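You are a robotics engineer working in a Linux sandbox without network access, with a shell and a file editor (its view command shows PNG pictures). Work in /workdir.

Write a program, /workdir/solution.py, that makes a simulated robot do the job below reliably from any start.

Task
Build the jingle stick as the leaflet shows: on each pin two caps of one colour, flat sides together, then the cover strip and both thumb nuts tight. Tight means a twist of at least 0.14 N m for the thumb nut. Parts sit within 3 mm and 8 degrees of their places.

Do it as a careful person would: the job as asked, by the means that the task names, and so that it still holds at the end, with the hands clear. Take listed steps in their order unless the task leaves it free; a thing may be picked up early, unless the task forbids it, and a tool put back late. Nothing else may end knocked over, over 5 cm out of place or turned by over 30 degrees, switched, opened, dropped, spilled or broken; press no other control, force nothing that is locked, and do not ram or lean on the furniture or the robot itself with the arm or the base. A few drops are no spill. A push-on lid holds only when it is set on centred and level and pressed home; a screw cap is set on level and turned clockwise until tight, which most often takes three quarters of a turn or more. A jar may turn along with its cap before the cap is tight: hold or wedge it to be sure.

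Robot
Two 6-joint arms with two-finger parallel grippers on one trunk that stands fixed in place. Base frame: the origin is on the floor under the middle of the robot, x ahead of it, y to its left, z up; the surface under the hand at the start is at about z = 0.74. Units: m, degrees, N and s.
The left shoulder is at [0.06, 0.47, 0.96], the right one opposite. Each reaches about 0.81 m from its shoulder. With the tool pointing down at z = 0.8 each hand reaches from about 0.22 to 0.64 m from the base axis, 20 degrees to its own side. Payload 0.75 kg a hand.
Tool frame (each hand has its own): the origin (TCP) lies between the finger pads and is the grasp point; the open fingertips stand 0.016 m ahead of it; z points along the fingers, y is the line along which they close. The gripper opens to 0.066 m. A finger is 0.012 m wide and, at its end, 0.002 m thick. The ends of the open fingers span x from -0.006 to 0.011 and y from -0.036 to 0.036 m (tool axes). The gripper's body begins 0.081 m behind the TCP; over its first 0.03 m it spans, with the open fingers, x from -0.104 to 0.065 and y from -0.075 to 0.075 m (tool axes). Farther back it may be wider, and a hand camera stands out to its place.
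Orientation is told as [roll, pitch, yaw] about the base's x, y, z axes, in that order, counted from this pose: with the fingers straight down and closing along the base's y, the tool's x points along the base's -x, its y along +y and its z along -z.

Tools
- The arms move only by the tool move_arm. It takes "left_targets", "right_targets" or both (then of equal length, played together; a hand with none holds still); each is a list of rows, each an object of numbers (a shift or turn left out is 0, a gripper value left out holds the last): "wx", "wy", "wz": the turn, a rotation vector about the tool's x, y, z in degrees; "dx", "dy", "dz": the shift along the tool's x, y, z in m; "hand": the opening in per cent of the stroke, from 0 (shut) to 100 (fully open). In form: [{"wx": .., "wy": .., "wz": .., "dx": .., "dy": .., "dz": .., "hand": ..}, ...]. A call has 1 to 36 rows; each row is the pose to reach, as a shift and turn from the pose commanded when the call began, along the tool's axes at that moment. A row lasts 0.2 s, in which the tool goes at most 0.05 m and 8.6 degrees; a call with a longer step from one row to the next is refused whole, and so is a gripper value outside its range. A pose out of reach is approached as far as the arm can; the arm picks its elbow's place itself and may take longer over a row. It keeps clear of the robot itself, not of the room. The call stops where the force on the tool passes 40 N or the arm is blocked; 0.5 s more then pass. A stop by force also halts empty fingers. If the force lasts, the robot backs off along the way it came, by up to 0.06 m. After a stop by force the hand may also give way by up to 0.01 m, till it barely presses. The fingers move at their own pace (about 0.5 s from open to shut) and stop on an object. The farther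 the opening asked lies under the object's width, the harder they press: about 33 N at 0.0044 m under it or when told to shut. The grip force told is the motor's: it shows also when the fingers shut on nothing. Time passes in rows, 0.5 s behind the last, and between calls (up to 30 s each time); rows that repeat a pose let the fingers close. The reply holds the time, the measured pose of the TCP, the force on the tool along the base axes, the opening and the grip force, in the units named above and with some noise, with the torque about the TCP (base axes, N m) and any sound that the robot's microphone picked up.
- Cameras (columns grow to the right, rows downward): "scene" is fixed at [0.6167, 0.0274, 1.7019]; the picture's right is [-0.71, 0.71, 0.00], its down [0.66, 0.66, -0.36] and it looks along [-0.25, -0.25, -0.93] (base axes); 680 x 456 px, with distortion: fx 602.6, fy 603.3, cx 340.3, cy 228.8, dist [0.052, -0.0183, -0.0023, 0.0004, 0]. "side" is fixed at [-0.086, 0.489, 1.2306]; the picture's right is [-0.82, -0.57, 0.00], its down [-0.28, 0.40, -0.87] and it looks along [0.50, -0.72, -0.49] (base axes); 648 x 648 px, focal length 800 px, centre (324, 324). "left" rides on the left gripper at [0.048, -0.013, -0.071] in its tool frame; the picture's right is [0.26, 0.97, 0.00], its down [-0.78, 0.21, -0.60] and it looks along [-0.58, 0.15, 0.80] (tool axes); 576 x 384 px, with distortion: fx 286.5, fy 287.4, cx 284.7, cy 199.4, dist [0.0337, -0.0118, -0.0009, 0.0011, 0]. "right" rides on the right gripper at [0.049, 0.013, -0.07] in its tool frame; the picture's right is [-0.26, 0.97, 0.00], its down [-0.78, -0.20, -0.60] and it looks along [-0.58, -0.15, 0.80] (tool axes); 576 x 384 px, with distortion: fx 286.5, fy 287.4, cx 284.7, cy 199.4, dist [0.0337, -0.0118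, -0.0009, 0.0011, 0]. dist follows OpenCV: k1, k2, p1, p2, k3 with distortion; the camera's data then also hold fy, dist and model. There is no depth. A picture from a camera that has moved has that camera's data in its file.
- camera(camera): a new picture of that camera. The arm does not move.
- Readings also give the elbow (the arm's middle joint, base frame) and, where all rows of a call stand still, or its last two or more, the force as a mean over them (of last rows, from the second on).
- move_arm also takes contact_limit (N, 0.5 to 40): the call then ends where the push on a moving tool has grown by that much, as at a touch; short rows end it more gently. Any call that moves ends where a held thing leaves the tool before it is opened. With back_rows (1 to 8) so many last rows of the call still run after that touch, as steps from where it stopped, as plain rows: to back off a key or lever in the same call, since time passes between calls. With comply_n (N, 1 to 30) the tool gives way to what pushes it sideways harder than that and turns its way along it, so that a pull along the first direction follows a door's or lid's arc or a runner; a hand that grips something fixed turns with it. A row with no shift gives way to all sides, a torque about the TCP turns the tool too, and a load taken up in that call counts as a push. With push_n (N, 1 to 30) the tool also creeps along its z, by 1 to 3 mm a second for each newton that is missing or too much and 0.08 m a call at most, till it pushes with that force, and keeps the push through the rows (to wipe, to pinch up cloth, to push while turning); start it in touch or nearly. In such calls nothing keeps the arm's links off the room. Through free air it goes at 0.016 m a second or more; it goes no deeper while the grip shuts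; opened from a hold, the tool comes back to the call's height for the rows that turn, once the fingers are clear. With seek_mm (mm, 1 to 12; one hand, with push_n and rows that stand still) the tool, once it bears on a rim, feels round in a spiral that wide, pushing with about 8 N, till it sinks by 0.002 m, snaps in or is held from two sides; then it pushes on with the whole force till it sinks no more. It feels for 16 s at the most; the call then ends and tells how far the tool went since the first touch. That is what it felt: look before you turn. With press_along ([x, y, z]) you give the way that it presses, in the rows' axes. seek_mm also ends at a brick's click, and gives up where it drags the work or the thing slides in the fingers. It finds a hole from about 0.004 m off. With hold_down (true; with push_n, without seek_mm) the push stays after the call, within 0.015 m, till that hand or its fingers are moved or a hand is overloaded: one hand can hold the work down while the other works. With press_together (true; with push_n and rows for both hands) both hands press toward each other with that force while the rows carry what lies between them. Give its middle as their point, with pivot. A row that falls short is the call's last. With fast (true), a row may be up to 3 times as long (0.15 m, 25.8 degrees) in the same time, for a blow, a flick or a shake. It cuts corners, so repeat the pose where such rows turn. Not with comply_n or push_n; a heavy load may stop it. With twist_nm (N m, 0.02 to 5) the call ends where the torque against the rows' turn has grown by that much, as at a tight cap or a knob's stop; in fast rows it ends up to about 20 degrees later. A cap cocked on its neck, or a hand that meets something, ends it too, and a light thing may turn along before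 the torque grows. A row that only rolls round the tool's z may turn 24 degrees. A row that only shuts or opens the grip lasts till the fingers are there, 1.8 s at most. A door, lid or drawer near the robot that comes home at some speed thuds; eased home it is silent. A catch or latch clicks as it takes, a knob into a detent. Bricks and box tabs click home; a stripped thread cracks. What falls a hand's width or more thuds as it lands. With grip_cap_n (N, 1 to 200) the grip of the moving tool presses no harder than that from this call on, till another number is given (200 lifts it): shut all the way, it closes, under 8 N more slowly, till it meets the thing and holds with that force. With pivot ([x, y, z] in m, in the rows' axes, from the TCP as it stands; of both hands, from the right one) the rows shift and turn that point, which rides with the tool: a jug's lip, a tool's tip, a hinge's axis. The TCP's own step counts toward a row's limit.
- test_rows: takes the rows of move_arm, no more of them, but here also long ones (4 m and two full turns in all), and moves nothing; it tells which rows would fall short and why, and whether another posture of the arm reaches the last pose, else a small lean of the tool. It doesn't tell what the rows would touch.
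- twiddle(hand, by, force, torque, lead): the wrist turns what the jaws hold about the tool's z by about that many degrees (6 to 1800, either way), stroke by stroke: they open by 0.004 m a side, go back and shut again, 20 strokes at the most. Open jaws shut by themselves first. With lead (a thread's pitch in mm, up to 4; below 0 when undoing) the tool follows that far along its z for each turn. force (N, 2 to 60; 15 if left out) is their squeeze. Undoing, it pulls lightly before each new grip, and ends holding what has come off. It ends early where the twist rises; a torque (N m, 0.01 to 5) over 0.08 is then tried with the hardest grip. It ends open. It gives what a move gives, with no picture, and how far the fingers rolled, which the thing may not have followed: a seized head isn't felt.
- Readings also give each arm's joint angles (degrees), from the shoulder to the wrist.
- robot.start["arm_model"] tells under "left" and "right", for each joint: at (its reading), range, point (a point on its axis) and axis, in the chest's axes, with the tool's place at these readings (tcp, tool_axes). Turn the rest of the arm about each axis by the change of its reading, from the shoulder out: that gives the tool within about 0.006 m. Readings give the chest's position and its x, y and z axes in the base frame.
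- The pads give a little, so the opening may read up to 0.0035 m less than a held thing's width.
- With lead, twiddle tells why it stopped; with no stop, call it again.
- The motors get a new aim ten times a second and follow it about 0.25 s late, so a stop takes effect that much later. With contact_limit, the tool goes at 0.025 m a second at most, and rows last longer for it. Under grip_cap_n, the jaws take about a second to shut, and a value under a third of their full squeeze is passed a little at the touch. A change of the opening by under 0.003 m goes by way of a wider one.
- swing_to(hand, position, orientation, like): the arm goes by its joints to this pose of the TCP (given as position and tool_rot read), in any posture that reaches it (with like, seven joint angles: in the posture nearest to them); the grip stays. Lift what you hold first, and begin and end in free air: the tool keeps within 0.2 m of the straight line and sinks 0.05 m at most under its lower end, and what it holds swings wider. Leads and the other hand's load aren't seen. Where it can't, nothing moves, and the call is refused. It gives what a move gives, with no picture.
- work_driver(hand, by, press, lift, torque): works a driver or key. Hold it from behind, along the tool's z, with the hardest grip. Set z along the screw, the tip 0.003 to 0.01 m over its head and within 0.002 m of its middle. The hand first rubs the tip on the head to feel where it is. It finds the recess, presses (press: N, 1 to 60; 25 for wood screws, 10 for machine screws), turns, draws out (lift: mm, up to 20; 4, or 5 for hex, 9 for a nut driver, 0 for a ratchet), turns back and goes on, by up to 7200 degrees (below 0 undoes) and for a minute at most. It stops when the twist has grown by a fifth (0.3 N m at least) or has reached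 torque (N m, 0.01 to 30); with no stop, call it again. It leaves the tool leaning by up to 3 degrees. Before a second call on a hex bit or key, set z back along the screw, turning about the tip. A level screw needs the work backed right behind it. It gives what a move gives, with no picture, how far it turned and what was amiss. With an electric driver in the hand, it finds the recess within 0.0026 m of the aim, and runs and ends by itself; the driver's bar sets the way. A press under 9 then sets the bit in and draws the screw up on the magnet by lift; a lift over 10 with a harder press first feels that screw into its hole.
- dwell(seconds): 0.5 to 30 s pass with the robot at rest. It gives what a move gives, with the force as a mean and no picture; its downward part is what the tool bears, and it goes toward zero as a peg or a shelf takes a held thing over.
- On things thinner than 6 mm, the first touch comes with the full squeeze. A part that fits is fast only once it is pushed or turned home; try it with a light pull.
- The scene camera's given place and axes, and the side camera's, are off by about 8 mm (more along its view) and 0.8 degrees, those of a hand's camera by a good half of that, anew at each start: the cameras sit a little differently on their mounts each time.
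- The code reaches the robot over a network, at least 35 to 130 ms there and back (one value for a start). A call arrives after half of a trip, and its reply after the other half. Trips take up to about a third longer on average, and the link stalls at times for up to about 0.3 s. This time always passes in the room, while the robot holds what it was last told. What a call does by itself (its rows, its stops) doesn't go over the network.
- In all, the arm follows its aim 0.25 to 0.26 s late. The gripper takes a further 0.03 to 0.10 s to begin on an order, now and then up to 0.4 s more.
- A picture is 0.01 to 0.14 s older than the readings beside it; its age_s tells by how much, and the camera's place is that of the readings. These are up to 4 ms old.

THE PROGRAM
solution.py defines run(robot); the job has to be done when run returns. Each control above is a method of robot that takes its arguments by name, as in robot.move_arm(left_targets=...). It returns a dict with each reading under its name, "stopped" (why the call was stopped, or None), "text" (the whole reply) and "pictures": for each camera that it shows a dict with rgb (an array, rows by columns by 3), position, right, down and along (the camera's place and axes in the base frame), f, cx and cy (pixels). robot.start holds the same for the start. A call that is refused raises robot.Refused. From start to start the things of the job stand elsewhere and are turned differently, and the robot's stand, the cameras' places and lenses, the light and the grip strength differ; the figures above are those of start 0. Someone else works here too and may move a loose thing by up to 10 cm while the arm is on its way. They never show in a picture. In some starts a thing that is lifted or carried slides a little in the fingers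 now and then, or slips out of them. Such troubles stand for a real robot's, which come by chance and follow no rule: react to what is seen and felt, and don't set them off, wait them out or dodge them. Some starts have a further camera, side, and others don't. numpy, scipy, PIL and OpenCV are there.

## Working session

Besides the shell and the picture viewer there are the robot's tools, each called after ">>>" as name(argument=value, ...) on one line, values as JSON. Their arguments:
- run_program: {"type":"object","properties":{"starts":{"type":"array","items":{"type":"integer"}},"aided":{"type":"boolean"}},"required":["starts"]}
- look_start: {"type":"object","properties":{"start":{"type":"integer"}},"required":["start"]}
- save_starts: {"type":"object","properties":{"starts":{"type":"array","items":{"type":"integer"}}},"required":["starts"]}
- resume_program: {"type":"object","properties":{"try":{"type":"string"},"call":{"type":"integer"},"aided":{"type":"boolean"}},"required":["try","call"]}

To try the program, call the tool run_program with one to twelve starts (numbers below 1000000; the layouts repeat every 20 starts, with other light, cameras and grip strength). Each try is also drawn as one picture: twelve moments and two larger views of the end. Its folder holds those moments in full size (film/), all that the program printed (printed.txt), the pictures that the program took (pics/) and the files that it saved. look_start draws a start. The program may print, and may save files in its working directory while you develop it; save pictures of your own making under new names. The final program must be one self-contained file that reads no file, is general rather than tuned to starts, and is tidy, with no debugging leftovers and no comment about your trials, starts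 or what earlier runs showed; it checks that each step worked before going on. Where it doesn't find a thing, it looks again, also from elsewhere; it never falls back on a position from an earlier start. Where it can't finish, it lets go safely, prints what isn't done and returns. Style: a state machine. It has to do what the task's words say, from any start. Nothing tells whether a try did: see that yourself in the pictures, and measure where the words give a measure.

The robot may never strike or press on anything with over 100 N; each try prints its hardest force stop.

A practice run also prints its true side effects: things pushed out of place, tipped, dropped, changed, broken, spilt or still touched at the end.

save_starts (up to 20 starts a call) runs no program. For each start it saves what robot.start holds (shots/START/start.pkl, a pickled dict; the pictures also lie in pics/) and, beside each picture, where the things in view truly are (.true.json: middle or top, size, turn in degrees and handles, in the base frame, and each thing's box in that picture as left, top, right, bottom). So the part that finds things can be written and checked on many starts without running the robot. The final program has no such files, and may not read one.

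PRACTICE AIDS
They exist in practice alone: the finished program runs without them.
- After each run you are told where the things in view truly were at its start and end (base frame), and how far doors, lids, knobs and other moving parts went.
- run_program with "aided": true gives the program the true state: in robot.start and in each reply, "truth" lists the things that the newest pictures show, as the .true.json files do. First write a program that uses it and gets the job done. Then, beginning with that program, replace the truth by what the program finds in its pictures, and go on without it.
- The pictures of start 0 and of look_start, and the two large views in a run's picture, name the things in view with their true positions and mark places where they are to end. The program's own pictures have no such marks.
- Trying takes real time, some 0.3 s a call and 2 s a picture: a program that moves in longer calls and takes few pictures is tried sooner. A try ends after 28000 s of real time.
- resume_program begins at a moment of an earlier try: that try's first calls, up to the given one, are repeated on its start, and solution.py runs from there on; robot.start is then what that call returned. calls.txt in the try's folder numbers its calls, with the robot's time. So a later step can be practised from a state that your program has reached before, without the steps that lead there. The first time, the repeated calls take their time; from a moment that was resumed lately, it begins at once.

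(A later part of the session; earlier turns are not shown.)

```bash
cd /workdir && cat src/50_world.py
```

```text
# ----------------------------------------------------------------------------------------------------------------------
# What lies where
# ----------------------------------------------------------------------------------------------------------------------

FLIP = Pose(np.zeros(3), turn([np.pi, 0.0, 0.0]))


def spun(angle):
    return Pose(np.zeros(3), yawed(angle))


def upright(pose):
    """The pose of a round part, told with its z axis up."""
    return pose if pose.R[2, 2] >= 0 else pose @ FLIP


def levelled(pose):
    axis = pose.R[:, 2] * np.sign(pose.R[2, 2])
    return Pose(pose.p, turn(unit(np.cross(axis, UP)) * pose.lean) @ pose.R)


class Part:
    """A loose part. While it is lost, its pose is where it was last known to be."""

    WIDTHS = {"cap": 0.0305, "nut": 0.0196, "strip": 0.021, "paddle": 0.0405}

    def __init__(self, kind, colour=None):
        self.kind, self.colour = kind, colour
        self.round = kind in ("cap", "nut")
        self.width = self.WIDTHS[kind]
        self.opening = self.width + 0.018
        self.pose, self.lost, self.seat, self.offset = None, True, None, None

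    def __str__(self):
        return f"{self.colour} cap" if self.colour else self.kind

    def suits(self, seat):
        return (self.kind, self.colour) == (seat.kind, seat.colour)

    @property
    def flat_up(self):
        return self.pose.R[2, 2] > 0

    def hull(self, pose, margin=0.0):
        """Points on the rims of the part, top and bottom."""
        if self.round:
            radii, height = ((CAP_FLAT, CAP_RIM), CAP_HEIGHT) if self.kind == "cap" else ((NUT_RADIUS,) * 2, NUT_HEIGHT)
            rims = [circle(radius + margin, s * UP * (height / 2 + margin), 16)[0] for radius, s in zip(radii, (1, -1))]
            return pose.at(np.concatenate(rims))
        if self.kind == "strip":
            (end, half), start, top = STRIP_HALF, -STRIP_HALF[0], STRIP_HEIGHT
        else:
            start, end, half, top = HEAD_END, HANDLE_END, HEAD_HALF, PADDLE_TOP
        return pose.at([[x, s * (half + margin), z] for x in np.linspace(start - margin, end + margin, 16)
                        for s in (1, -1) for z in (-margin, top + margin)])

    def outlines(self, pose, view):
        if self.kind == "cap":
            return cap_outlines(pose, view, self.colour)
        return {"nut": nut_outlines, "strip": strip_outlines, "paddle": paddle_outlines}[self.kind](pose, view)

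    def columns(self, pose):
        """Upright cylinders (x, y, radius, top) that hold the part."""
        if self.round:
            radius = CAP_RIM if self.kind == "cap" else NUT_RADIUS + 0.001
            return np.array([[*pose.p[:2], radius, self.hull(pose)[:, 2].max()]])
        if self.kind == "strip":
            posts = [(x, STRIP_HALF[1], STRIP_HEIGHT) for x in np.linspace(-0.114, 0.114, 30)]
        else:
            posts = [(x, HEAD_HALF, PADDLE_TOP) for x in np.linspace(-0.108, 0.11, 20)]
            posts += [(x, 0.0145, PADDLE_TOP) for x in np.linspace(0.12, 0.226, 12)]
            posts += [(x, 0.0012, PIN_TOP) for x in PIN_X.values()]
            posts += [(x, radius, top) for x in STUD_X for radius, top in ((0.008, POST_TOP), (0.002, STUD_TOP))]
        posts = np.array(posts)
        tops = pose.at(posts * [1, 0, 1])
        return np.column_stack([tops[:, :2], posts[:, 1], tops[:, 2]])


class Seat:
    """A place on the paddle, and the part that sits there. entry is how far above it a part meets its pin or stud."""

    def __init__(self, name, kind, x, z, entry, colour=None, flat_up=True):
        self.name, self.kind, self.colour, self.flat_up = name, kind, colour, flat_up
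        self.place, self.entry = np.array([x, 0.0, z]), entry
        self.part, self.tight = None, False


def leaflet_steps():
    def cap(colour, lower):
        z, sheet = PADDLE_TOP + CAP_HEIGHT * (0.5 if lower else 1.5), PADDLE_TOP + CAP_HEIGHT - lower * MM
        return Seat(f"the {'lower' if lower else 'upper'} {colour} cap", "cap", PIN_X[colour], z, PIN_TOP - sheet, colour, lower)

    caps = [cap("blue", True), cap("blue", False)] + [cap(c, lower) for lower in (True, False) for c in COLOURS[1:]]
    z = NUT_HOME + NUT_TRAVEL
    nuts = [Seat(f"the thumb nut at the {end}", "nut", x, z, STUD_TOP + NUT_HEIGHT / 2 - z)
            for end, x in zip(("head", "handle"), STUD_X)]
    return caps + [Seat("the cover strip", "strip", 0.0, POST_TOP, STUD_TOP - POST_TOP)] + nuts


def find_board(views):
    """The pose of the mat's middle, x pointing away from the robot, or None."""
    pitch = 0.004
    xs, ys = np.meshgrid(np.arange(0.1, 0.72, pitch), np.arange(-0.8, 0.8, pitch), indexing="ij")
    ground = np.stack([xs, ys, np.full_like(xs, MAT_Z)], -1)
    grey, count = np.zeros(xs.shape), np.zeros(xs.shape)
    for view in views:
        uv = view.pixels(ground)
        shown = sample(view.free, uv) * (view.pose.local(ground)[..., 2] > 0.05) * (xs > PLATFORM_X)
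        grey += shown * sample((2 * view.score("mat") * ramp(view.bright, 35, 55) - 1).astype(np.float32), uv)
        count += shown
    votes = (grey / np.maximum(count, 1)).astype(np.float32)
    size = tuple(int(round(2 * half / pitch)) for half in BOARD_HALF[::-1])
    best = None
    for degrees in np.arange(-15, 15.1, 0.75):
        warp = cv2.getRotationMatrix2D((xs.shape[1] / 2, xs.shape[0] / 2), degrees, 1.0)
        inner = cv2.boxFilter(cv2.warpAffine(votes, warp, xs.shape[::-1]), -1, size, borderType=cv2.BORDER_CONSTANT)
        _, value, _, at = cv2.minMaxLoc(inner)
        if best is None or value > best[0]:
            best = value, degrees, cv2.invertAffineTransform(warp) @ [at[0] - 0.5, at[1] - 0.5, 1]
    value, degrees, (column, row) = best
    return Pose([0.1 + row * pitch, -0.8 + column * pitch, MAT_Z], yawed(-np.radians(degrees))) if value > 0.2 else None


def glimpses(view, part):
    """Places where a patch in the picture may be a round part like this one."""
    low, high = (0.017, 0.052) if part.kind == "cap" else (0.0075, 0.036)
    for outline, _ in view.blobs(part.colour or "brass"):
        middle, long, broad = footprint(view, outline, MAT_Z + 0.007)
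        if low < broad and 1.5 * low < long < high and length(middle - view.pose.p) < 0.6:
            if view.around(outline, view.free, 1.0).mean() > 0.7 and on_work_surface(view, outline):
                yield middle


def paddle_guesses(view):
    """Poses that would put the paddle's handle or two of its dots where the picture shows such patches."""
    for outline, _ in view.blobs("red"):
        points = view.on_level(cv2.convexHull(outline)[:, 0], MAT_Z + 0.008)
        centre, sides, degrees = cv2.minAreaRect((points[:, :2] / MM).astype(np.float32))
        if 95 < max(sides) < 140 and 20 < min(sides) < 50:
            for yaw in np.radians(degrees + 90 * (sides[1] > sides[0]) + np.array([0, 180])):
                yield Pose(np.r_[np.array(centre) * MM, MAT_Z] - heading(yaw) * (NECK + HANDLE_END) / 2, yawed(yaw))
    dots = [(PIN_X[kind[:-4]], view.on_level(uv, z)) for kind, uv, z, _ in find_marks(view) if kind.endswith(" dot")]
    for (x, a), (next_x, b) in zip(dots, dots[1:]):
        if next_x > x and abs(length(b - a) - (next_x - x)) < 0.005:
            yaw = np.arctan2(*(b - a)[1::-1])
            yield Pose(a - heading(yaw) * x - UP * PADDLE_TOP, yawed(yaw))


def strip_guesses(view):
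    """Poses that would put two neighbouring holes of the strip where the picture shows dark spots."""
    spots = [view.on_level(uv, MAT_Z + PEDESTAL + STRIP_HEIGHT) for uv, _ in strip_holes(view)]
    pairs = [(a, b) for i, a in enumerate(spots) for b in spots[:i] if 0.037 < length(b - a) < 0.05]
    for a, b in sorted(pairs, key=lambda pair: length(pair[0] - view.pose.p))[:3]:
        yaw = np.arctan2(*(b - a)[1::-1])
        for x in (-0.087, -0.044, 0.0, 0.044, 0.087):
            yield Pose((a + b) / 2 - heading(yaw) * x - UP * STRIP_HEIGHT, yawed(yaw))


def showing(views, points, count):
    """The views that show most of the points, the nearest first."""
    scores = [view.sees(points).mean() ** 3 / length(view.pose.p - points.mean(0)) for view in views]
    return [views[i] for i in np.argsort(scores)[::-1][:count] if views[i].sees(points).mean() > 0.45]


def hand_points(width):
    """Points on the fingers and on the gripper's body, in tool axes."""
    points = []
    for d in (0, 4, 8, 13, 19, 27, 37, 50):
        for x in np.linspace(-2 - 0.36 * d, 8.5 + 0.21 * d, 3):
            points += [[x, s * (width / MM / 2 + y), 16 - d] for y in (0, 2.3 + 0.42 * d) for s in (1, -1)]
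    points += [[x, y, z] for x in (-104, -20, 65) for y in (-75, 0, 75) for z in (-81, -150)]
    points += [[x, y, -60] for x in (35, 72) for y in (-35, 35)]
    return np.array(points) * MM


class Bench:
    """What is known of the things on the table, and the room that they leave."""

    def __init__(self):
        self.paddle, self.strip = Part("paddle"), Part("strip")
        self.loose = [Part("cap", colour) for colour in COLOURS for _ in range(2)]
        self.loose += [self.strip, Part("nut"), Part("nut")]
        self.seats = leaflet_steps()
        self.board, self.fixtures = None, []

    # Seats

    def seat_pose(self, seat):
        return self.paddle.pose @ Pose(seat.place)

    def sits(self, seat, pose):
        """Whether a part with this pose is in the seat."""
        miss = self.seat_pose(seat).local(pose.p)
        if seat.kind == "strip":
            ends = self.seat_pose(seat).local(pose.at([[x, 0, 0] for x in STUD_X]))
            return np.abs(np.abs(ends) - [STUD_X[1], 0, 0]).max() < 0.0035
        right_way_up = seat.kind == "nut" or (pose.R[2, 2] > 0) == seat.flat_up
        return right_way_up and length(miss[:2]) < 0.0032 and abs(miss[2]) < 0.003 and pose.lean < 0.14

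    def fill(self, seat, part, pose):
        seat.part, part.seat, part.lost = part, seat, False
        part.offset = levelled(self.paddle.pose.inverse() @ pose)
        play = (part.offset.p - seat.place)[:2] * 0.6
        part.offset.p[:2] = seat.place[:2] + play * min(1.0, MM / (length(play) + 1e-9))
        part.offset.p[2] = part.offset.p[2] if part.kind == "nut" else seat.place[2]
        part.pose = self.paddle.pose @ part.offset

    @staticmethod
    def empty(seat):
        seat.part.seat, seat.part.lost = None, True
        seat.part, seat.tight = None, False

    def put(self, part, pose):
        """Notes where a part is; what sits on the paddle goes along with it."""
        part.pose, part.lost = pose, False
        if part is self.paddle:
            for seat in self.seats:
                if seat.part:
                    seat.part.pose = pose @ seat.part.offset

    # Finding and measuring

    def outlines(self, part):
        """The outlines of a part that can be told from what is round it, as a function of its pose and a view."""
        if part is self.paddle:
            return self.assembly_outlines
        twins = [twin.hull(twin.pose, 0.0003) for twin in self.lookalikes(part)]
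        return lambda pose, view: [outline.behind(twins, pose, view) for outline in part.outlines(pose, view)]

    def assembly_outlines(self, pose, view):
        """What shows of the paddle, and the silhouettes of the parts that sit on it."""
        places = {part: pose @ part.offset if part.seat else part.pose for part in self.loose if not part.lost}
        hulls = {part: part.hull(place, 0.0008 if part.seat else 0.0025) for part, place in places.items()}
        found = [outline.behind(hulls.values(), pose, view) for outline in self.paddle.outlines(pose, view)]
        for rider in (seat.part for seat in self.seats if seat.part):
            others = [hull for part, hull in hulls.items() if part is not rider and
                      (part.colour == rider.colour != None or hull[:, 2].max() > hulls[rider][:, 2].max() + MM)]
            edge = rider.outlines(places[rider], view)[0].behind(others, places[rider], view)
            found.append(edge.riding(rider.offset, 1.2 * MM))
        return found

    def lookalikes(self, part):
        """The other round parts of about this one's colour whose places are known."""
        return [other for other in self.loose if part.round and other.round and other is not part and not other.lost
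                and (other.colour or "yellow") == (part.colour or "yellow")]

    def believable(self, part, fit):
        """Whether a fit meets the edges in the pictures, and leaves other parts their room."""
        apart = [fit.pose.p - other.pose.p for other in self.lookalikes(part)]
        clash = any(length(gap[:2]) < 0.016 and abs(gap[2]) < 0.0035 for gap in apart)
        return fit.support() > 0.55 and not clash and (part is not self.paddle or fit.weakest() > 0.25)

    def fit_round(self, part, place, views):
        """The best fit of a round part near a place, trying each way that it may lie."""
        def best_of(axes, spread):
            return min((Fit(self.outlines(part), Pose(place, frame_along(axis)), views, spread, 0.005) for axis in axes),
                       key=lambda fit: fit.cost)

        best = best_of([UP, -UP] if part.kind == "cap" else [UP], (0.006, 0.006, 0.006, 0.05, 0.05, 0))
        if best.support() < 0.85 or best.pose.lean > 0.1:
            leans = (0.6, 1.57) if part.kind == "nut" else (0.4, 2.74)
            axes = [turn(lean * heading(a)) @ UP for lean in leans for a in np.arange(0, 6.2, np.pi / 3)]
            other = best_of(axes, (0.006, 0.006, 0.006, 0.3, 0.3, 0.3))
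            best = other if other.cost < 0.8 * best.cost else best
        return best

    def fit_long(self, part, guess, views, search):
        """The fit of the strip or the paddle; it is taken to lie level unless that fits badly."""
        height = 0.0005 if part is self.paddle else 0.004
        level = levelled(Pose(np.r_[guess.p[:2], MAT_Z] if part is self.paddle else guess.p, guess.R))
        best = Fit(self.outlines(part), level, views, (search, search, height, 0.002, 0.002, 0.1), search)
        if best.support() < 0.75:
            other = Fit(self.outlines(part), guess, views, (search, search, 0.006, 0.1, 0.05, 0.1), search)
            best = other if other.cost < 0.7 * best.cost else best
        return best

    def note_fit(self, part, fit):
        askew = fit.pose.lean > (0.1 if part.round else 0.02)
        self.put(part, fit.pose if askew else levelled(fit.pose))

    def identify(self, part, views):
        """Finds a part in the views, apart from the others of its kind, and tells whether it did."""
        fits = []
        if part.round:
            taken = [other.pose.p for other in self.lookalikes(part)]
            places = [self.seat_pose(seat).p for seat in self.seats if part.pose and not seat.part and part.suits(seat)
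                      and length(self.seat_pose(seat).p - part.pose.p) < 0.03]
            for place in [place for view in views for place in glimpses(view, part)]:
                if all(length((place - other)[:2]) > 0.016 for other in taken):
                    taken.append(place)
                    places.append(place)
            for place in places:
                chosen = showing(views, part.hull(Pose(place), 0.003), 3)
                fits += [self.fit_round(part, place, chosen)] if chosen else []
        else:
            for view in views:
                for guess in strip_guesses(view) if part is self.strip else paddle_guesses(view):
                    chosen = showing(views, guess.at([[x, 0, 0] for x in np.linspace(-0.12, 0.12, 13)]), 2)
                    if chosen and not any(length(fit.pose.p - guess.p) < 0.01 for fit in fits):
                        fits.append(self.fit_long(part, guess, chosen, 0.012))
        best = max((fit for fit in fits if self.believable(part, fit)), key=lambda fit: sum(map(sum, fit.met)), default=None)
        if best:
            self.note_fit(part, best)
            note("found", part, part.pose.p, part.pose.R[:, 2], np.degrees(part.pose.yaw), best.support())
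        return not part.lost

    def measure(self, part, views):
        """Brings a part's pose up to date from views of where it is thought to be."""
        if part.round:
            fit = self.fit_round(part, part.pose.p, views)
        else:
            fit = self.fit_long(part, part.pose, views, 0.006)
        note("measure", part, fit.pose.p, "moved", (fit.pose.p - part.pose.p) / MM, np.degrees(fit.pose.yaw - part.pose.yaw) * (not part.round), "lean", np.degrees(fit.pose.lean), fit.met[-1], fit.shown[-1], fit.error[:2] / MM)
        if not self.believable(part, fit):
            part.lost = True
            raise Setback(f"the {part} is not where it was")
        self.note_fit(part, fit)

    def note_pedestals(self):
        """The caps and the strip are served on pedestals, which stay when they are gone."""
        for part in self.loose:
            if not part.lost and part.kind == "cap":
                self.fixtures.append([*part.pose.p[:2], 0.014, MAT_Z + PEDESTAL])
        if not self.strip.lost:
            self.fixtures += [[*self.strip.pose.at([x, y, 0])[:2], 0.008, MAT_Z + PEDESTAL]
                              for x in (-0.087, 0.087) for y in (-0.016, 0.0, 0.016)]

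    # Room

    def columns(self, spare=None):
        """Upright cylinders that hold everything but the part spare and what sits on it."""
        parts = [part for part in [self.paddle] + self.loose
                 if not part.lost and part is not spare and not (part.seat and spare is self.paddle)]
        return np.concatenate([np.reshape(self.fixtures, (-1, 4))] + [part.columns(part.pose) for part in parts])

    def surroundings(self, part, pose):
        """The columns round a part that lies at pose: those no higher than its underside, and the others."""
        columns = self.columns(part)
        low = columns[:, 3] < part.hull(pose)[:, 2].min() + 0.0025
        return columns[low], columns[~low]

    def inside_board(self, points):
        """How far within the board's edges the points are."""
        return (BOARD_HALF - np.abs(self.board.local(points)[:, :2])).min(1)

    def ground(self, points):
        return np.where(self.inside_board(points) > -0.004, MAT_Z, TABLE_Z)

    def headroom(self, points, columns, margin):
        """How high the points stay over the ground, and over the columns that come within margin of them."""
        beside = np.linalg.norm(points[:, None, :2] - columns[:, :2], axis=2) < columns[:, 2] + margin
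        tops = np.where(beside, columns[:, 3], 0.0).max(1, initial=0.0)
        return float((points[:, 2] - np.maximum(tops, self.ground(points))).min())

    @staticmethod
    def clearance(points, columns):
        """How far the points stay from the columns and from the robot's platform."""
        apart = np.linalg.norm(points[:, None, :2] - columns[:, :2], axis=2) - columns[:, 2]
        platform = np.maximum(points[:, 0] - PLATFORM_X, points[:, 2] - PLATFORM_TOP).min() - 0.012
        return float(np.maximum(apart, points[:, 2:] - columns[:, 3]).min(initial=platform))

    def elbow_room(self, points):
        """How far the points stay from the room behind and beside the board in which the leaflet and other things stand."""
        x, y, z = self.board.local(points).T
        return min(np.maximum.reduce([0.17 + 0.5 * z - x, np.abs(y) - 0.32, z - 0.28]).min(),
                   np.maximum.reduce([0.05 - x, 0.38 - np.abs(y), z - 0.045]).min())
```

```bash
cd /workdir && cat src/55_plan.py dev/rec.py dev/build.sh
```

```text
# ----------------------------------------------------------------------------------------------------------------------
# Planning: which arm grips a part, and how
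# ----------------------------------------------------------------------------------------------------------------------

def shortfall(value, wanted, scale):
    return max(0.0, wanted - value) / scale


def tool_yaw(tool):
    return float(np.arctan2(-tool.R[0, 1], tool.R[1, 1]))


class Grip:
    """A way to take a part: the arm, its tool's heading and lean, and what it costs."""

    def __init__(self, arm, yaw, tilt, cost):
        self.arm, self.yaw, self.tilt, self.cost = arm, yaw, tilt, cost


class Planner:
    PAD = np.array([0.0025, 0.0, 0.0118])
    TILTS = np.radians([0, 8, 16, 22, 28, 34])
    SPINS = np.radians(np.arange(-180, 180, 15))
    STEEPEST = np.radians(35)

    def __init__(self, bench, arms):
        self.bench, self.arms = bench, arms

    def strain(self, arm, tool, width, columns, margin):
        """The cost of a tool pose: a twisted wrist, a stretched arm, little room. It is infinite if the pose won't do."""
        across = wrapped(tool_yaw(tool) - arm.bearing(tool.p))
        slack = min(arm.slack(tool), arm.slack(tool.shifted(0.04 * UP)))
        if abs(across) > np.radians(140) or slack < margin or angle_between(tool.R[:, 2], -UP) > self.STEEPEST + 0.03:
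            return np.inf
        points = tool.at(hand_points(width))
        room = self.bench.clearance(points, columns)
        if room < -0.003:
            return np.inf
        return (0.3 * across ** 2 + shortfall(slack, 0.03, 0.04) + shortfall(room, 0.005, 0.002)
                + shortfall(self.bench.elbow_room(points), 0.005, 0.02))

    def easiest(self, arm, tools, width, columns, margin):
        """The cheapest of the tool poses that the arm can take up, as (cost, pose), or None."""
        costs = [self.strain(arm, tool, width, columns, margin) for tool in tools]
        return next(((costs[k], tools[k]) for k in np.argsort(costs)[:5]
                     if costs[k] < np.inf and arm.posture(tools[k]) is not None), None)

    @staticmethod
    def grip_line(part, pose):
        """The heading that the tool must keep to, one way or the other; None for a round part that lies flat."""
        if not part.round:
            return pose.yaw
        return float(np.arctan2(pose.R[1, 2], pose.R[0, 2])) if pose.lean > 0.12 else None

    def grasp(self, part, pose, yaw, tilt, along=None):
        """The tool pose that grips a part lying at pose, heading about yaw, with the fingertips clear of what is below."""
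        line = self.grip_line(part, pose)
        if line is not None:
            yaw = line + np.pi * np.round(wrapped(yaw - line) / np.pi)
        if part.round:
            rise = 0.0015 if part.kind == "nut" else -0.0025 if pose.R[2, 2] > 0 else 0.001
            spot = pose.p + UP * (rise if line is None else 0.0)
        elif part.kind == "strip":
            spot = pose.at(UP * STRIP_HEIGHT / 2)
        else:
            spot = pose.at([0.035 if along is None else along, 0.0, 0.007])
        R = tool_attitude(yaw, tilt)
        tool = Pose(spot - R @ self.PAD, R)
        below = self.bench.surroundings(part, pose)[0]
        tips = tool.at(np.concatenate([hand_points(width)[:12] for width in (part.width, part.opening)]))
        return tool.shifted(UP * shortfall(self.bench.headroom(tips, below, 0.0), 0.0009, 1.0))

    def grips(self, arm, part, pose):
        """Ways for an arm to take a part lying at pose, the most upright first."""
        line, columns = self.grip_line(part, pose), self.bench.surroundings(part, pose)[1]
        if line is None:
            choices = [(self.SPINS, tilt) for tilt in self.TILTS]
        else:
            tilts = sorted({*self.TILTS, *-self.TILTS}, key=abs)
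            choices = [([yaw], tilt) for tilt in tilts for yaw in (line, line + np.pi)]
        for yaws, tilt in choices:
            if arm.slack(self.grasp(part, pose, arm.bearing(pose.p) if line is None else yaws[0], tilt)) > 0:
                best = self.easiest(arm, [self.grasp(part, pose, yaw, tilt) for yaw in yaws], part.opening, columns, 0.008)
                if best:
                    yield Grip(arm, tool_yaw(best[1]), tilt, best[0] + 3 * abs(tilt))

    def stance(self, arm, part, held, target, margin=0.0):
        """The easiest tool pose that puts a part, held like this, at target or a pose as good, as (cost, pose), or None."""
        spins = self.SPINS if part.round else (0.0, np.pi) if part.kind == "strip" else (0.0,)
        tools = [target @ spun(spin) @ held.inverse() for spin in spins]
        return self.easiest(arm, tools, part.width + 0.008, self.bench.surroundings(part, target)[1], margin)

    def tippable(self, held):
        """How a part would be held if it leaned in the hand no more than the hand can make up for."""
        axis, lean = held.R[:, 2], angle_between(held.R[:, 2], -UP)
        return Pose(held.p, turn(unit(np.cross(axis, -UP)) * max(0.0, lean - self.STEEPEST)) @ held.R)

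    def route(self, part, pose, target, tipping=False):
        """The best grip that brings a part from pose to target, or None. With tipping it may be let go aslant."""
        options = []
        for arm in self.arms:
            if length((target.p - arm.chain.shoulder)[:2]) > 0.72:
                continue
            for grip in self.grips(arm, part, pose):
                if options and 3 * abs(grip.tilt) > min(option.cost for option in options):
                    break
                held = self.grasp(part, pose, grip.yaw, grip.tilt).inverse() @ upright(pose)
                lean = angle_between(held.R[:, 2], -UP)
                stance = self.stance(arm, part, self.tippable(held) if tipping else held, target, 0.012)
                if stance:
                    grip.cost += stance[0] + 2 * lean + 12 * shortfall(self.STEEPEST, lean, 1.0)
                    options.append(grip)
        return min(options, key=lambda option: option.cost, default=None)

    # Places on the mat

    def spots(self, part, pitch):
        """Poses in which a part would lie free on the mat, with the room round it: (room, pose)."""
        board, columns = self.bench.board, self.bench.columns(part)
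        own = part.columns(Pose(np.zeros(3)))
        own = own[::2] if len(own) > 1 else own
        if part.round:
            yaws, z = [0.0], part.hull(Pose(np.zeros(3)))[:, 2].max()
        else:
            lengthwise = board.yaw + np.pi / 2 + np.pi * np.round(wrapped(part.pose.yaw - board.yaw - np.pi / 2) / np.pi)
            yaws, z = lengthwise + np.radians([0, -7, 7, -14, 14]), 0.0
        for x in np.arange(-0.12, 0.121, pitch):
            for y in np.arange(-0.32, 0.321, 0.02):
                for yaw in yaws:
                    pose = Pose(board.at([x, y, z]), yawed(yaw))
                    centres = pose.at(own[:, :3] * [1, 1, 0])
                    borne = own[:, 0] < NECK
                    if (self.bench.inside_board(centres) - own[:, 2])[borne].min() > 0.004:
                        apart = np.linalg.norm(centres[:, None, :2] - columns[:, :2], axis=2) - columns[:, 2]
                        yield (apart - own[:, 2:3]).min(initial=1.0), pose

    def turners(self, paddle):
        """For each stud of a paddle with this pose, the arm that turns its nut, and the least slack that they have."""
        studs = paddle.at([[x, 0, NUT_HOME + 0.013] for x in STUD_X])
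        arms = self.arms if studs[0, 1] > studs[1, 1] else self.arms[::-1]
        return arms, min(arm.slack(Pose(stud, HAND_DOWN)) for arm, stud in zip(arms, studs))

    def workable(self):
        """Whether the paddle lies flat, and so that one hand can hold it while the other turns a nut, either way round."""
        paddle = self.bench.paddle.pose
        return paddle.lean < 0.02 and self.turners(paddle)[1] > 0.012

    def paddle_move(self):
        """The grip and the target of a move that makes the paddle workable, or None."""
        paddle, options = self.bench.paddle, []
        for room, pose in self.spots(paddle, 0.01):
            slack = self.turners(pose)[1]
            if room > 0.008 and slack > 0.02:
                edge = self.bench.inside_board(pose.at([[x, 0, 0] for x in STUD_X])).min()
                cost = (shortfall(room, 0.03, 0.008) + shortfall(slack, 0.06, 0.02) + shortfall(edge, 0.04, 0.01)
                        + 4 * length(pose.p - paddle.pose.p) + abs(np.cos(pose.yaw - self.bench.board.yaw)))
                options.append((cost, pose))
        for _, pose in sorted(options, key=lambda option: option[0])[:25]:
            grip = self.route(paddle, paddle.pose, pose)
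            if grip:
                return grip, pose
        return None

    def staging(self, part, near):
        """Free places on the mat for a part, the handiest first: within easy reach of the arms that are nearest to the
        points in near, and not far from the first of these."""
        arms = [min(self.arms, key=lambda arm: length(point - arm.chain.shoulder)) for point in near]

        def cost(room, pose):
            slack = min(arm.slack(Pose(pose.p, HAND_DOWN)) for arm in arms)
            return (shortfall(room, 0.04, 0.01) + shortfall(slack, 0.04, 0.02) + 3 * length(pose.p - near[0])
                    + shortfall(self.bench.inside_board(pose.p[None])[0], 0.05, 0.01))

        spots = [spot for spot in self.spots(part, 0.02) if spot[0] > 0.012]
        return [pose for _, pose in sorted(spots, key=lambda spot: cost(*spot))]

    def detour(self, part, target):
        """The grip and the place of a move after which a part lies flat and can be taken to target, or None."""
        for spot in self.staging(part, [part.pose.p, target.p])[:12]:
            grip = self.route(part, part.pose, spot, tipping=True)
            if grip and self.route(part, spot if part.flat_up else spot @ FLIP, target):
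                return grip, spot
        return None




# ---- dev recorder
import pickle as _pickle, time as _time, traceback as _tb, os as _os, sys as _sys
_real_run = run
_RESUME = None
class _Rec:
    def __init__(s, robot):
        s._r = robot; s.start = robot.start; s.Refused = robot.Refused; s.log = []
    def __getattr__(s, name):
        def call(**k):
            try:
                r = getattr(s._r, name)(**k)
            except s.Refused as e:
                s.log.append((name, k, {'refused': str(e)})); raise
            c = dict(r); c['pictures'] = {n: {a: b for a, b in p.items() if a != 'rgb'} for n, p in r.get('pictures', {}).items()}
            s.log.append((name, k, c))
            if r.get('stopped'): note('STOPPED', name, r['stopped'])
            return r
        return call
class _P(_pickle.Pickler):
    def persistent_id(s, o):
        if isinstance(o, type) and globals().get(o.__name__) is o and o.__module__ == Pose.__module__: return o.__name__
        if o is _REC[0]: return 'robot'
class _U(_pickle.Unpickler):
    def persistent_load(s, k): return _REC[0] if k == 'robot' else globals()[k]
_REC = [None]; _BASE = [0]
def checkpoint(job, state):
    if not hasattr(_REC[0], '_r'): return
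    _os.makedirs('cp', exist_ok=True)
    _P(open('cp/%d.pkl' % (len(_REC[0].log) + _BASE[0]), 'wb')).dump((job, state))
def run(robot):
    rec = _REC[0] = _Rec(robot)
    try:
        if _RESUME:
            _BASE[0] = _RESUME[1]
            job, state = _U(open('/workdir/runs/%s/cp/%d.pkl' % _RESUME[:2], 'rb')).load()
            job.run(getattr(job, _RESUME[2] or state))
        else:
            _real_run(rec)
    finally:
        st = dict(robot.start); st['pictures'] = {n: {a: b for a, b in p.items() if a != 'rgb'} for n, p in st.get('pictures', {}).items()}
        _pickle.dump((st, rec.log), open('log.pkl', 'wb'))
        open('resume.txt', 'w').write(repr(_RESUME))
        open('trace.txt', 'w').write('\n'.join(_TRACE) + '\n')
_TRACE = []
def _fmt(x):
    if isinstance(x, np.ndarray): return '[' + ' '.join(_fmt(float(v)) for v in x.ravel()) + ']'
    if isinstance(x, float): return ('%.4f' if abs(x) < 1 and _fmt.fine else '%.2f' if abs(x) < 10 else '%.1f') % x if x != int(x) else '%d' % x
    return str(x)
def note(*a):
    out = []
    for x in a:
        _fmt.fine = isinstance(x, (float, np.ndarray)) and np.abs(x).max() < 0.9 and (np.ndim(x) == 0 or 0.7 < np.ravel(x)[-1] and np.size(x) == 3)
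        out.append(_fmt(x))
    n = getattr(_REC[0], 'i', None) if not hasattr(_REC[0], '_r') else len(_REC[0].log)
    _TRACE.append('%d ' % ((n or 0) + _BASE[0]) + ' '.join(out))
#!/bin/sh
# usage: dev/build.sh [RUN CALL [STATE] [extra.py]] -> dev build with recorder (and resume)
cd /workdir
cat src/*.py $4 dev/rec.py > solution.py
[ -n "$1" ] && sed -i "s/^_RESUME = None/_RESUME = ('$1', $2, '$3')/" solution.py
python3 -m py_compile solution.py && echo built
```

```bash
cd /workdir && cat src/60_job.py
```

```text
# ----------------------------------------------------------------------------------------------------------------------
# The job: a state machine. Each state is a method that returns the next one.
# ----------------------------------------------------------------------------------------------------------------------

class Job:
    WIDE_LOOKS = ((0.32, 0.3, -12), (0.5, 0.3, 5), (0.48, 0.05, 20), (0.32, 0.02, -5))
    CLOSE_LOOKS = ((0, -12, 0.30), (55, -12, 0.24), (100, 0, 0.19), (20, 0, 0.16), (0, 22, 0.19), (-25, -20, 0.19),
                   (-60, -10, 0.22), (-100, 0, 0.19), (0, 10, 0.17))
    # For each kind of part: how exactly it is aimed, how far it may lean, how far its pin leads in, how deep it is tried.
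    THREADING = {"cap": (0.7 * MM, 0.025, 2 * MM, 4 * MM), "strip": (0.5 * MM, 0.008, 1 * MM, 5 * MM),
                 "nut": (0.5 * MM, 0.02, 1 * MM, 1.5 * MM)}
    SECOND_TRIES = np.array([0, 0, 1.3, -1.3, 0, 2.4, -2.4]) * MM
    MOST_SETBACKS = 30
    WRIST_SWING = np.radians(140)
    TIGHT = 0.14

    def __init__(self, robot):
        self.robot = robot
        self.arms = [Arm(robot, side) for side in SIDES]
        self.bench = Bench()
        self.planner = Planner(self.bench, self.arms)
        self.setbacks = 0
        self.seat = self.part = self.grip = self.spot = self.arm = self.held = None
        self.strokes = self.wrist_friction = 0

    def run(self, state):
        while state:
            checkpoint(self, state.__name__)
            note("==", state.__name__, self.part, self.seat and self.seat.name)
            try:
                state = state()
            except Setback as setback:
                print(f"{state.__name__}: {setback}")
                note("SETBACK", setback)
                self.setbacks += 1
                state = self.recover if self.setbacks < self.MOST_SETBACKS else self.finish

    # Looking round

    def use(self, arm):
        """Makes way for one arm."""
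        for other in self.arms:
            if other is not arm:
                other.park()
        return arm

    def look_from(self, arm, pose):
        """A picture from a pose, or None if the hand can't be there."""
        points = pose.at(hand_points(STROKE))
        if arm.posture(pose) is None or self.bench.clearance(points, self.bench.columns()) < 0.015:
            return None
        if self.bench.board and self.bench.elbow_room(points) < 0.005:
            return None
        self.use(arm).travel(pose, overhead, STROKE)
        return arm.look()

    def look_at(self, point, distance, spin=0.0, arms=None):
        """A picture of a point, by the nearest arm that can take it, or None."""
        for arm in arms or sorted(self.arms, key=lambda arm: length(point - arm.chain.shoulder)):
            for tilt in np.radians([0, 15, -12, 30]):
                view = self.look_from(arm, arm.look_pose(point, arm.bearing(point) + spin, tilt, distance))
                if view:
                    return view
        return None

    def sweep(self, shift=(0.0, 0.0)):
        """Wide pictures of the table."""
        for arm in self.arms:
            for x, y, tilt in self.WIDE_LOOKS:
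                point = np.array([x + shift[0], (y + shift[1]) * arm.sign, MAT_Z])
                view = self.look_from(arm, arm.look_pose(point, 0.0, np.radians(tilt), 0.36))
                if view:
                    yield view

    def survey(self):
        """Calibrates both arms on what they see, and finds the parts."""
        bench, views = self.bench, list(self.sweep())
        bench.board = find_board(views)
        for arm in self.arms[::-1]:
            marks = np.array([mark["place"] for mark in calibrate(self.arms, views)[0]])
            if len(marks) < 5 or not bench.board:
                bench.board = None
                raise Setback("the kit was not seen")
            marks = marks[np.argsort(np.linalg.norm(marks - arm.chain.shoulder, axis=1))]
            targets = [marks[:4].mean(0), marks[4:10].mean(0), marks[:8].mean(0)]
            for k, (spin, tilt, distance) in enumerate(self.CLOSE_LOOKS):
                poses = (arm.look_pose(target, arm.bearing(target) + arm.sign * np.radians(spin), np.radians(tilt), distance)
                         for target in (targets[k % 2], targets[2], targets[0]))
                views += [view for view in [next(filter(None, (self.look_from(arm, pose) for pose in poses)), None)] if view]
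        misses = calibrate(self.arms, views)[1]
        note("calibration", {side: (len(m), round(float(np.median(m)), 2)) for side, m in misses.items()})
        bench.board = find_board(views) or bench.board
        for part in [bench.paddle] + bench.loose:
            if not bench.identify(part, views):
                part.pose = Pose(bench.board.p)
        bench.note_pedestals()
        return self.choose

    def search(self):
        """Looks for a lost part: where it was, round about there, and then all over the table."""
        part = self.part
        near, distance = np.r_[part.pose.p[:2], MAT_Z], 0.2 if part.round else 0.3

        def views():
            yield self.look_at(near, distance)
            yield self.look_at(near, distance + 0.07, 1.2)
            for angle in np.arange(0.0, 6.0, np.pi / 2):
                yield self.look_at(near + 0.11 * heading(angle), distance + 0.03, -0.5)
            yield from self.sweep()
            yield from self.sweep((0.05, 0.17))

        if not any(self.bench.identify(part, [view]) for view in views() if view):
            self.setbacks += 10
            raise Setback(f"the {part} was not found")
        return self.choose

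    # Deciding

    def choose(self):
        """Decides on the next step."""
        bench, planner = self.bench, self.planner
        self.seat = self.spot = None
        if bench.paddle.lost:
            self.part = bench.paddle
            return self.search
        move = not planner.workable() and planner.paddle_move()
        if move:
            self.part, (self.grip, self.spot) = bench.paddle, move
            return self.pick
        self.seat = next((seat for seat in bench.seats if not seat.part), None)
        if self.seat:
            return self.fetch
        self.seat = next((seat for seat in bench.seats if seat.kind == "nut" and not seat.tight), None)
        return self.hold_paddle if self.seat else self.finish

    def fetch(self):
        """Decides which part fills the next seat, and how it gets there."""
        bench, planner, seat = self.bench, self.planner, self.seat
        target = bench.seat_pose(seat)
        parts = [part for part in bench.loose if part.suits(seat) and not part.seat]
        ready = [part for part in parts if not part.lost and (part.kind != "cap" or part.flat_up == seat.flat_up)]
        for part in ready:
            if bench.sits(seat, part.pose):
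                bench.fill(seat, part, part.pose)
                return self.choose
        routes = [(grip, part) for part in ready if (grip := planner.route(part, part.pose, target))]
        if routes:
            self.grip, self.part = min(routes, key=lambda route: route[0].cost)
            return self.pick
        for self.part in ready:
            detour = planner.detour(self.part, target)
            if detour:
                self.grip, self.spot = detour
                return self.pick
        for self.part in parts:
            if self.part.lost:
                return self.search
        print(f"there is no way to bring {seat.name} to its place")
        return self.finish

    # Taking a part

    def pick(self):
        bench, part, grip = self.bench, self.part, self.grip
        arm = self.arm = self.use(grip.arm)
        planned, views = part.pose, []
        note("grip", arm.side, np.degrees(grip.yaw), np.degrees(grip.tilt), grip.cost, self.spot and self.spot.p)

        def grasp():
            return self.planner.grasp(part, part.pose, grip.yaw, grip.tilt)

        back, up = (0.03, 0.06) if part.round else (0.06, 0.09)
        lookouts = (grasp().shifted(up * UP - share * back * heading(grip.yaw)) for share in (1, 0.5, 0))
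        arm.travel(next((pose for pose in lookouts if arm.posture(pose) is not None), grasp().shifted(0.04 * UP)),
                   overhead, part.opening)
        for height in (0.024 if part is not bench.paddle else 0.035, 0.012):
            views.append(arm.look())
            bench.measure(part, views)
            if length(part.pose.p - planned.p) > 0.012 or angle_between(part.pose.R[:, 2], planned.R[:, 2]) % 3.0 > 0.3:
                return self.choose
            arm.line(grasp().shifted(height * UP))
        arm.settle(grasp().shifted(0.012 * UP), 2 * MM, 3 * MM, 0.02)
        arm.line(grasp(), 0.004)
        arm.settle(grasp(), 1.2 * MM, 0.8 * MM, 0.02, 5)
        note("grasp miss", grasp().local(arm.tool.p) / MM, arm.force)
        arm.grip(0.0)
        note("width", arm.width, arm.squeeze)
        if abs(arm.width - part.width) > 0.003:
            part.lost = True
            raise Setback(f"the fingers did not close on the {part}")
        self.held = arm.tool.inverse() @ part.pose
        self.held.p[1] = 0.0
        arm.lift(0.028)
        self.look_in_hand()
        return self.set_down if self.spot else self.place

    def look_in_hand(self):
        """Checks that the part is still held and measures how. Gives the picture, with the part left out."""
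        arm, part = self.arm, self.part
        view = arm.look()
        snug = (0.0012, 0.0006, 0.0006, 0.02, 0.03, 0.01)
        loose = (0.004, 0.002, 0.004, 0.05, 0.2, 0.05) if part.round else (0.004, 0.001, 0.003, 0.03, 0.05, 0.02)
        fit, slid = (Fit(self.bench.outlines(part), self.held, [view], spread, 0.004, [view.tool]) for spread in (snug, loose))
        note("costs", fit.cost, slid.cost)
        fit = slid if slid.cost < fit.cost - 25 else fit
        note("in hand", fit.pose.p / MM, "slid", (fit.pose.p - self.held.p) / MM, np.degrees(turn_of(fit.pose.R @ self.held.R.T)), fit.met[0], fit.shown[0], arm.width, arm.squeeze)
        if abs(arm.width - part.width) > 0.003 or fit.support() < 0.45:
            raise Setback(f"the {part} is not in the hand as it was")
        self.held = fit.pose
        view.hide(part.hull(view.tool @ self.held, 0.002))
        return view

    def held_upright(self):
        return self.held if (self.arm.tool @ self.held).R[2, 2] >= 0 else self.held @ FLIP

    def carry(self, pose):
        """Carries the held part low, but over everything on the way."""
        bench, columns = self.bench, self.bench.columns(self.part)
        points = np.concatenate([self.part.hull(self.held), hand_points(self.part.width)])

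        def floor(tool):
            beyond = bench.inside_board(tool.p[None])[0] < 0
            return tool.p[2] + (0.05 if beyond else 0.016) - bench.headroom(tool.at(points), columns, 0.02)

        self.arm.travel(pose, floor)

    def over(self, target, height, held=None, keep=True):
        """The tool pose that holds the part at a height over target: with keep, the one nearest to the present pose."""
        held = held or self.held_upright()
        if keep:
            spin = turn_of(target.R.T @ self.arm.tool.R @ held.R)[2]
            tool = target @ spun(spin if self.part.round else np.pi * np.round(spin / np.pi)) @ held.inverse()
        else:
            stance = self.planner.stance(self.arm, self.part, held, target)
            if not stance:
                raise Setback(f"the {self.part} can't be brought to its place as it is held")
            tool = stance[1]
        return tool.shifted(height * UP)

    def let_go(self):
        """Opens the fingers a little, and lifts them clear."""
        arm, part = self.arm, self.part
        self.bench.put(part, arm.tool @ self.held)
        self.held = None
        arm.grip(part.width + 0.009)
        arm.lift(0.045)

    # Putting a part in place

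    def sight_paddle(self):
        """Measures the paddle and the held part in one picture. The strip would hide the paddle, so it is held aside."""
        bench, arm, seat = self.bench, self.arm, self.seat
        above = self.over(bench.seat_pose(seat), seat.entry + 0.016, keep=False)
        back = -heading(tool_yaw(above))
        asides = [above.shifted(0.09 * back + side * 0.045 * np.cross(UP, back)) for side in (arm.sign, -arm.sign)]
        self.carry(next((pose for pose in asides if not self.part.round and arm.posture(pose) is not None), above))
        bench.measure(bench.paddle, [self.look_in_hand()])
        if length(arm.tool.p - self.over(bench.seat_pose(seat), seat.entry + 0.016).p) > 0.01:
            self.carry(self.over(bench.seat_pose(seat), seat.entry + 0.012))
            self.look_in_hand()

    def place(self):
        """Threads a part onto its pin or studs. Where it lands on top of them instead, it is lifted and aimed anew, a
        little nearer to the camera or farther from it, which is what a picture tells least well."""
        bench, arm, part, seat = self.bench, self.arm, self.part, self.seat
        within, lean, lead, depth = self.THREADING[part.kind]
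        holes = [[x, 0, 0] for x in STUD_X] if part is bench.strip else [[0, 0, 0]]
        for shift in self.SECOND_TRIES:
            self.sight_paddle()
            target = bench.seat_pose(seat).shifted(shift * heading(tool_yaw(arm.tool)))
            arm.line(self.over(target, seat.entry + 0.007), 0.004)
            sunk = arm.thread(self.over(target, seat.entry - lead), within, lean, depth)
            note("thread", sunk, (target.inverse() @ arm.tool @ self.held).p / MM - [0, 0, seat.entry / MM], arm.force)
            self.look_in_hand()
            height = target.local((arm.tool @ self.held).at(holes))[:, 2].max()
            if height < seat.entry - lead - depth / 2 or part.kind == "nut":
                down = self.over(bench.seat_pose(seat), 0.0005)
                gap = bench.headroom(down.at(hand_points(part.width)[:12]), bench.surroundings(part, target)[0], 0.003)
                down = down.shifted(UP * shortfall(gap, 0.002, 1.0))
                arm.glide(down.p)
                note("down miss", (arm.tool.p - down.p) / MM, arm.force)
                if arm.tool.p[2] < down.p[2] + 0.0055:
                    self.let_go()
                    return self.check_seat
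            arm.lift(seat.entry + 0.012 - target.local((arm.tool @ self.held).p)[2])
        raise Setback(f"{seat.name} does not go on")

    def check_seat(self):
        """Looks whether the part that was let go sits where it should."""
        bench, arm, part, seat = self.bench, self.arm, self.part, self.seat
        bench.put(part, Pose(bench.seat_pose(seat).p, part.pose.R))
        views = [arm.look()]
        across = wrapped(tool_yaw(arm.tool) - arm.bearing(part.pose.p))
        second = self.look_at(part.pose.p, 0.16 if part.round else 0.24, across - np.copysign(1.2, across), [arm])
        views += [second] if second else []
        bench.measure(bench.paddle, views)
        bench.put(part, Pose(bench.seat_pose(seat).p, part.pose.R))
        bench.measure(part, views)
        note("seated", bench.seat_pose(seat).local(part.pose.p) / MM, np.degrees(part.pose.lean))
        if not bench.sits(seat, part.pose):
            raise Setback(f"{seat.name} does not sit right")
        bench.fill(seat, part, part.pose)
        return self.choose

    def set_down(self):
        """Lays the held part on a free place of the mat."""
        bench, arm, part = self.bench, self.arm, self.part
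        held = self.planner.tippable(self.held_upright())
        spots = ([self.spot] if self.spot else []) + self.planner.staging(part, [arm.tool.p])[:40]
        spot = next((spot for spot in spots if self.planner.stance(arm, part, held, spot)), None)
        if not spot:
            raise Setback(f"there is no place to put the {part} down")
        self.carry(self.over(spot, 0.025, held, keep=False))
        self.look_in_hand()
        down = self.over(spot, 0.0, self.planner.tippable(self.held_upright()))
        points = down.at(np.concatenate([part.hull(self.held), hand_points(part.width)]))
        down = down.shifted(UP * (MAT_Z + 0.0005 - points[:, 2].min()))
        arm.line(down.shifted(0.008 * UP), 0.006)
        arm.line(down, 0.003)
        arm.settle(down, 3 * MM, 0.8 * MM, 0.03, 2)
        self.let_go()
        bench.put(part, levelled(Pose(spot.p, part.pose.R)))
        part.lost = True
        return self.search

    # Screwing the nuts down

    def hold_paddle(self):
        """One hand takes hold of the paddle's far end, leaning away from the hand that will turn the nut."""
        bench, paddle, x = self.bench, self.bench.paddle, self.seat.place[0]
        arms = self.planner.turners(paddle.pose)[0]
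        self.arm, holder = arms if x < 0 else arms[::-1]
        self.part, yaw = self.seat.part, paddle.pose.yaw + np.pi * (x < 0)

        def grasp():
            return self.planner.grasp(paddle, paddle.pose, yaw, np.radians(25), -np.sign(x) * 0.104)

        self.use(holder).travel(grasp().shifted(0.075 * UP), overhead, paddle.opening)
        bench.measure(paddle, [holder.look()])
        holder.settle(grasp().shifted(0.045 * UP), 1.5 * MM, 3 * MM, 0.02)
        holder.line(grasp(), 0.005)
        holder.settle(grasp(), 1.0 * MM, 1.0 * MM, 0.015)
        holder.grip(0.0)
        note("holder", holder.width, holder.squeeze)
        if abs(holder.width - paddle.width) > 0.003:
            raise Setback("the fingers did not close on the paddle")
        self.strokes = 0
        nut = self.seat.part.pose.p
        R = tool_attitude(self.arm.bearing(nut))
        self.arm.travel(Pose(nut + 0.05 * UP, R), overhead, self.part.opening)
        self.arm.roll(np.radians(20), 0.1)
        self.wrist_friction = self.arm.twist
        note("wrist friction", self.wrist_friction)
        return self.run_down

    def regrip_nut(self, wrist):
        """Turns the open hand back to a wrist angle and grips the nut with the wrist's axis on the stud's."""
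        arm, seat = self.arm, self.seat
        arm.grip(self.part.width + 0.014)
        arm.roll(arm.q[5] - wrist, 0.4)
        sunk = min(self.strokes * self.WRIST_SWING / np.pi * PITCH, NUT_TRAVEL)
        guess = Pose(np.r_[self.part.pose.p[:2], self.bench.seat_pose(seat).p[2] - sunk])
        for _ in range(2):
            fit = Fit(nut_outlines, guess, [arm.look()], (0.004, 0.004, 0.0006, 0.01, 0.01, 0), 0.005)
            note("nut", fit.pose.p, fit.met[0], fit.shown[0])
            if fit.support() < 0.6:
                self.bench.empty(seat)
                raise Setback(f"{seat.name} is not on its stud")
            self.part.pose = Pose(fit.pose.p)
            tool = Pose(np.r_[fit.pose.p[:2], guess.p[2] + 0.0138], tool_attitude(tool_yaw(arm.tool)))
            if arm.tool.p[2] < tool.p[2] + 0.015:
                break
            arm.line(tool.shifted(0.012 * UP))
        arm.settle(tool, 0.8 * MM, 1.0 * MM, 0.015)
        arm.grip(0.0)
        if abs(arm.width - self.part.width) > 0.002:
            raise Setback(f"the fingers did not close on {seat.name}")

    def run_down(self):
        """One stroke of the wrist, until the nut meets the strip."""
        self.regrip_nut(self.WRIST_SWING)
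        stopped = self.arm.roll(2 * self.WRIST_SWING, 0.25, twist_nm=0.12)
        note("stroke", self.strokes, np.degrees(self.arm.q[5]), self.arm.twist, self.arm.force, self.arm.width)
        self.strokes += 1
        if self.strokes > 16:
            raise Setback(f"{self.seat.name} does not get tight")
        return self.tighten if stopped or self.strokes > 9 else self.run_down

    def tighten(self):
        """Turns on in small steps until the twist is well beyond what is asked."""
        arm, twists = self.arm, [0.0]
        self.regrip_nut(max(arm.q[5], 0.0))
        while len(twists) < 16 and twists[-1] < 1.7 * self.TIGHT:
            arm.roll(np.radians(5), 0.1)
            twists.append(arm.twist - self.wrist_friction)
        note("twists", np.array(twists), arm.width)
        return self.check_nut if max(twists) > 1.3 * self.TIGHT else self.run_down

    def check_nut(self):
        """Lets go of everything, and looks whether the nut is down on the strip."""
        bench, seat, part = self.bench, self.seat, self.part
        self.withdraw()
        views = [self.look_at(part.pose.p, 0.16, spin, [self.arm]) for spin in (-0.7, 0.7)]
        views = [view for view in views if view] or [self.arm.look()]
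        bench.measure(bench.paddle, views)
        bench.measure(part, views)
        pose = part.pose
        bench.fill(seat, part, pose)
        note("nut home", bench.paddle.pose.local(pose.p) / MM, np.degrees(pose.lean))
        if bench.paddle.pose.local(pose.p)[2] > NUT_HOME + 0.0022:
            raise Setback(f"{seat.name} is stuck above the strip")
        seat.tight = True
        return self.choose

    # Setbacks and the end

    def withdraw(self):
        """Opens each hand that is down among the parts and carries nothing, and lifts it clear."""
        for arm in sorted(self.arms, key=lambda arm: arm is not self.arm):
            height = overhead(None) - 0.02 - arm.tool.p[2]
            if height > 0.005 and not (self.held and arm is self.arm):
                arm.grip(min(arm.width + 0.012, STROKE))
                arm.lift(height)

    def recover(self):
        """Gets the hands clear, and notes what became of a part that was being carried."""
        arm, part = self.arm, self.part
        self.spot = None
        if self.held:
            arm.grip(0.0)
            self.bench.put(part, arm.tool @ self.held)
            if arm.width > part.width - 0.012:
                arm.lift(0.025)
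                return self.set_down
            self.held, part.lost = None, True
        self.withdraw()
        return self.choose if self.bench.board else self.survey

    def finish(self):
        """Lets go, takes the hands away, and tells what is not done."""
        try:
            if self.held:
                self.let_go()
            self.withdraw()
            for arm in self.arms:
                arm.park()
        except Setback as setback:
            print(f"the hands may not be clear: {setback}")
        left = [f"{seat.name} is not {'tight' if seat.part else 'in place'}" for seat in self.bench.seats
                if not seat.part or (seat.kind == "nut" and not seat.tight)]
        print("Not done: " + "; ".join(left) if left else "The jingle stick is built.")
        return None


def run(robot):
    job = Job(robot)
    job.run(job.survey)
```

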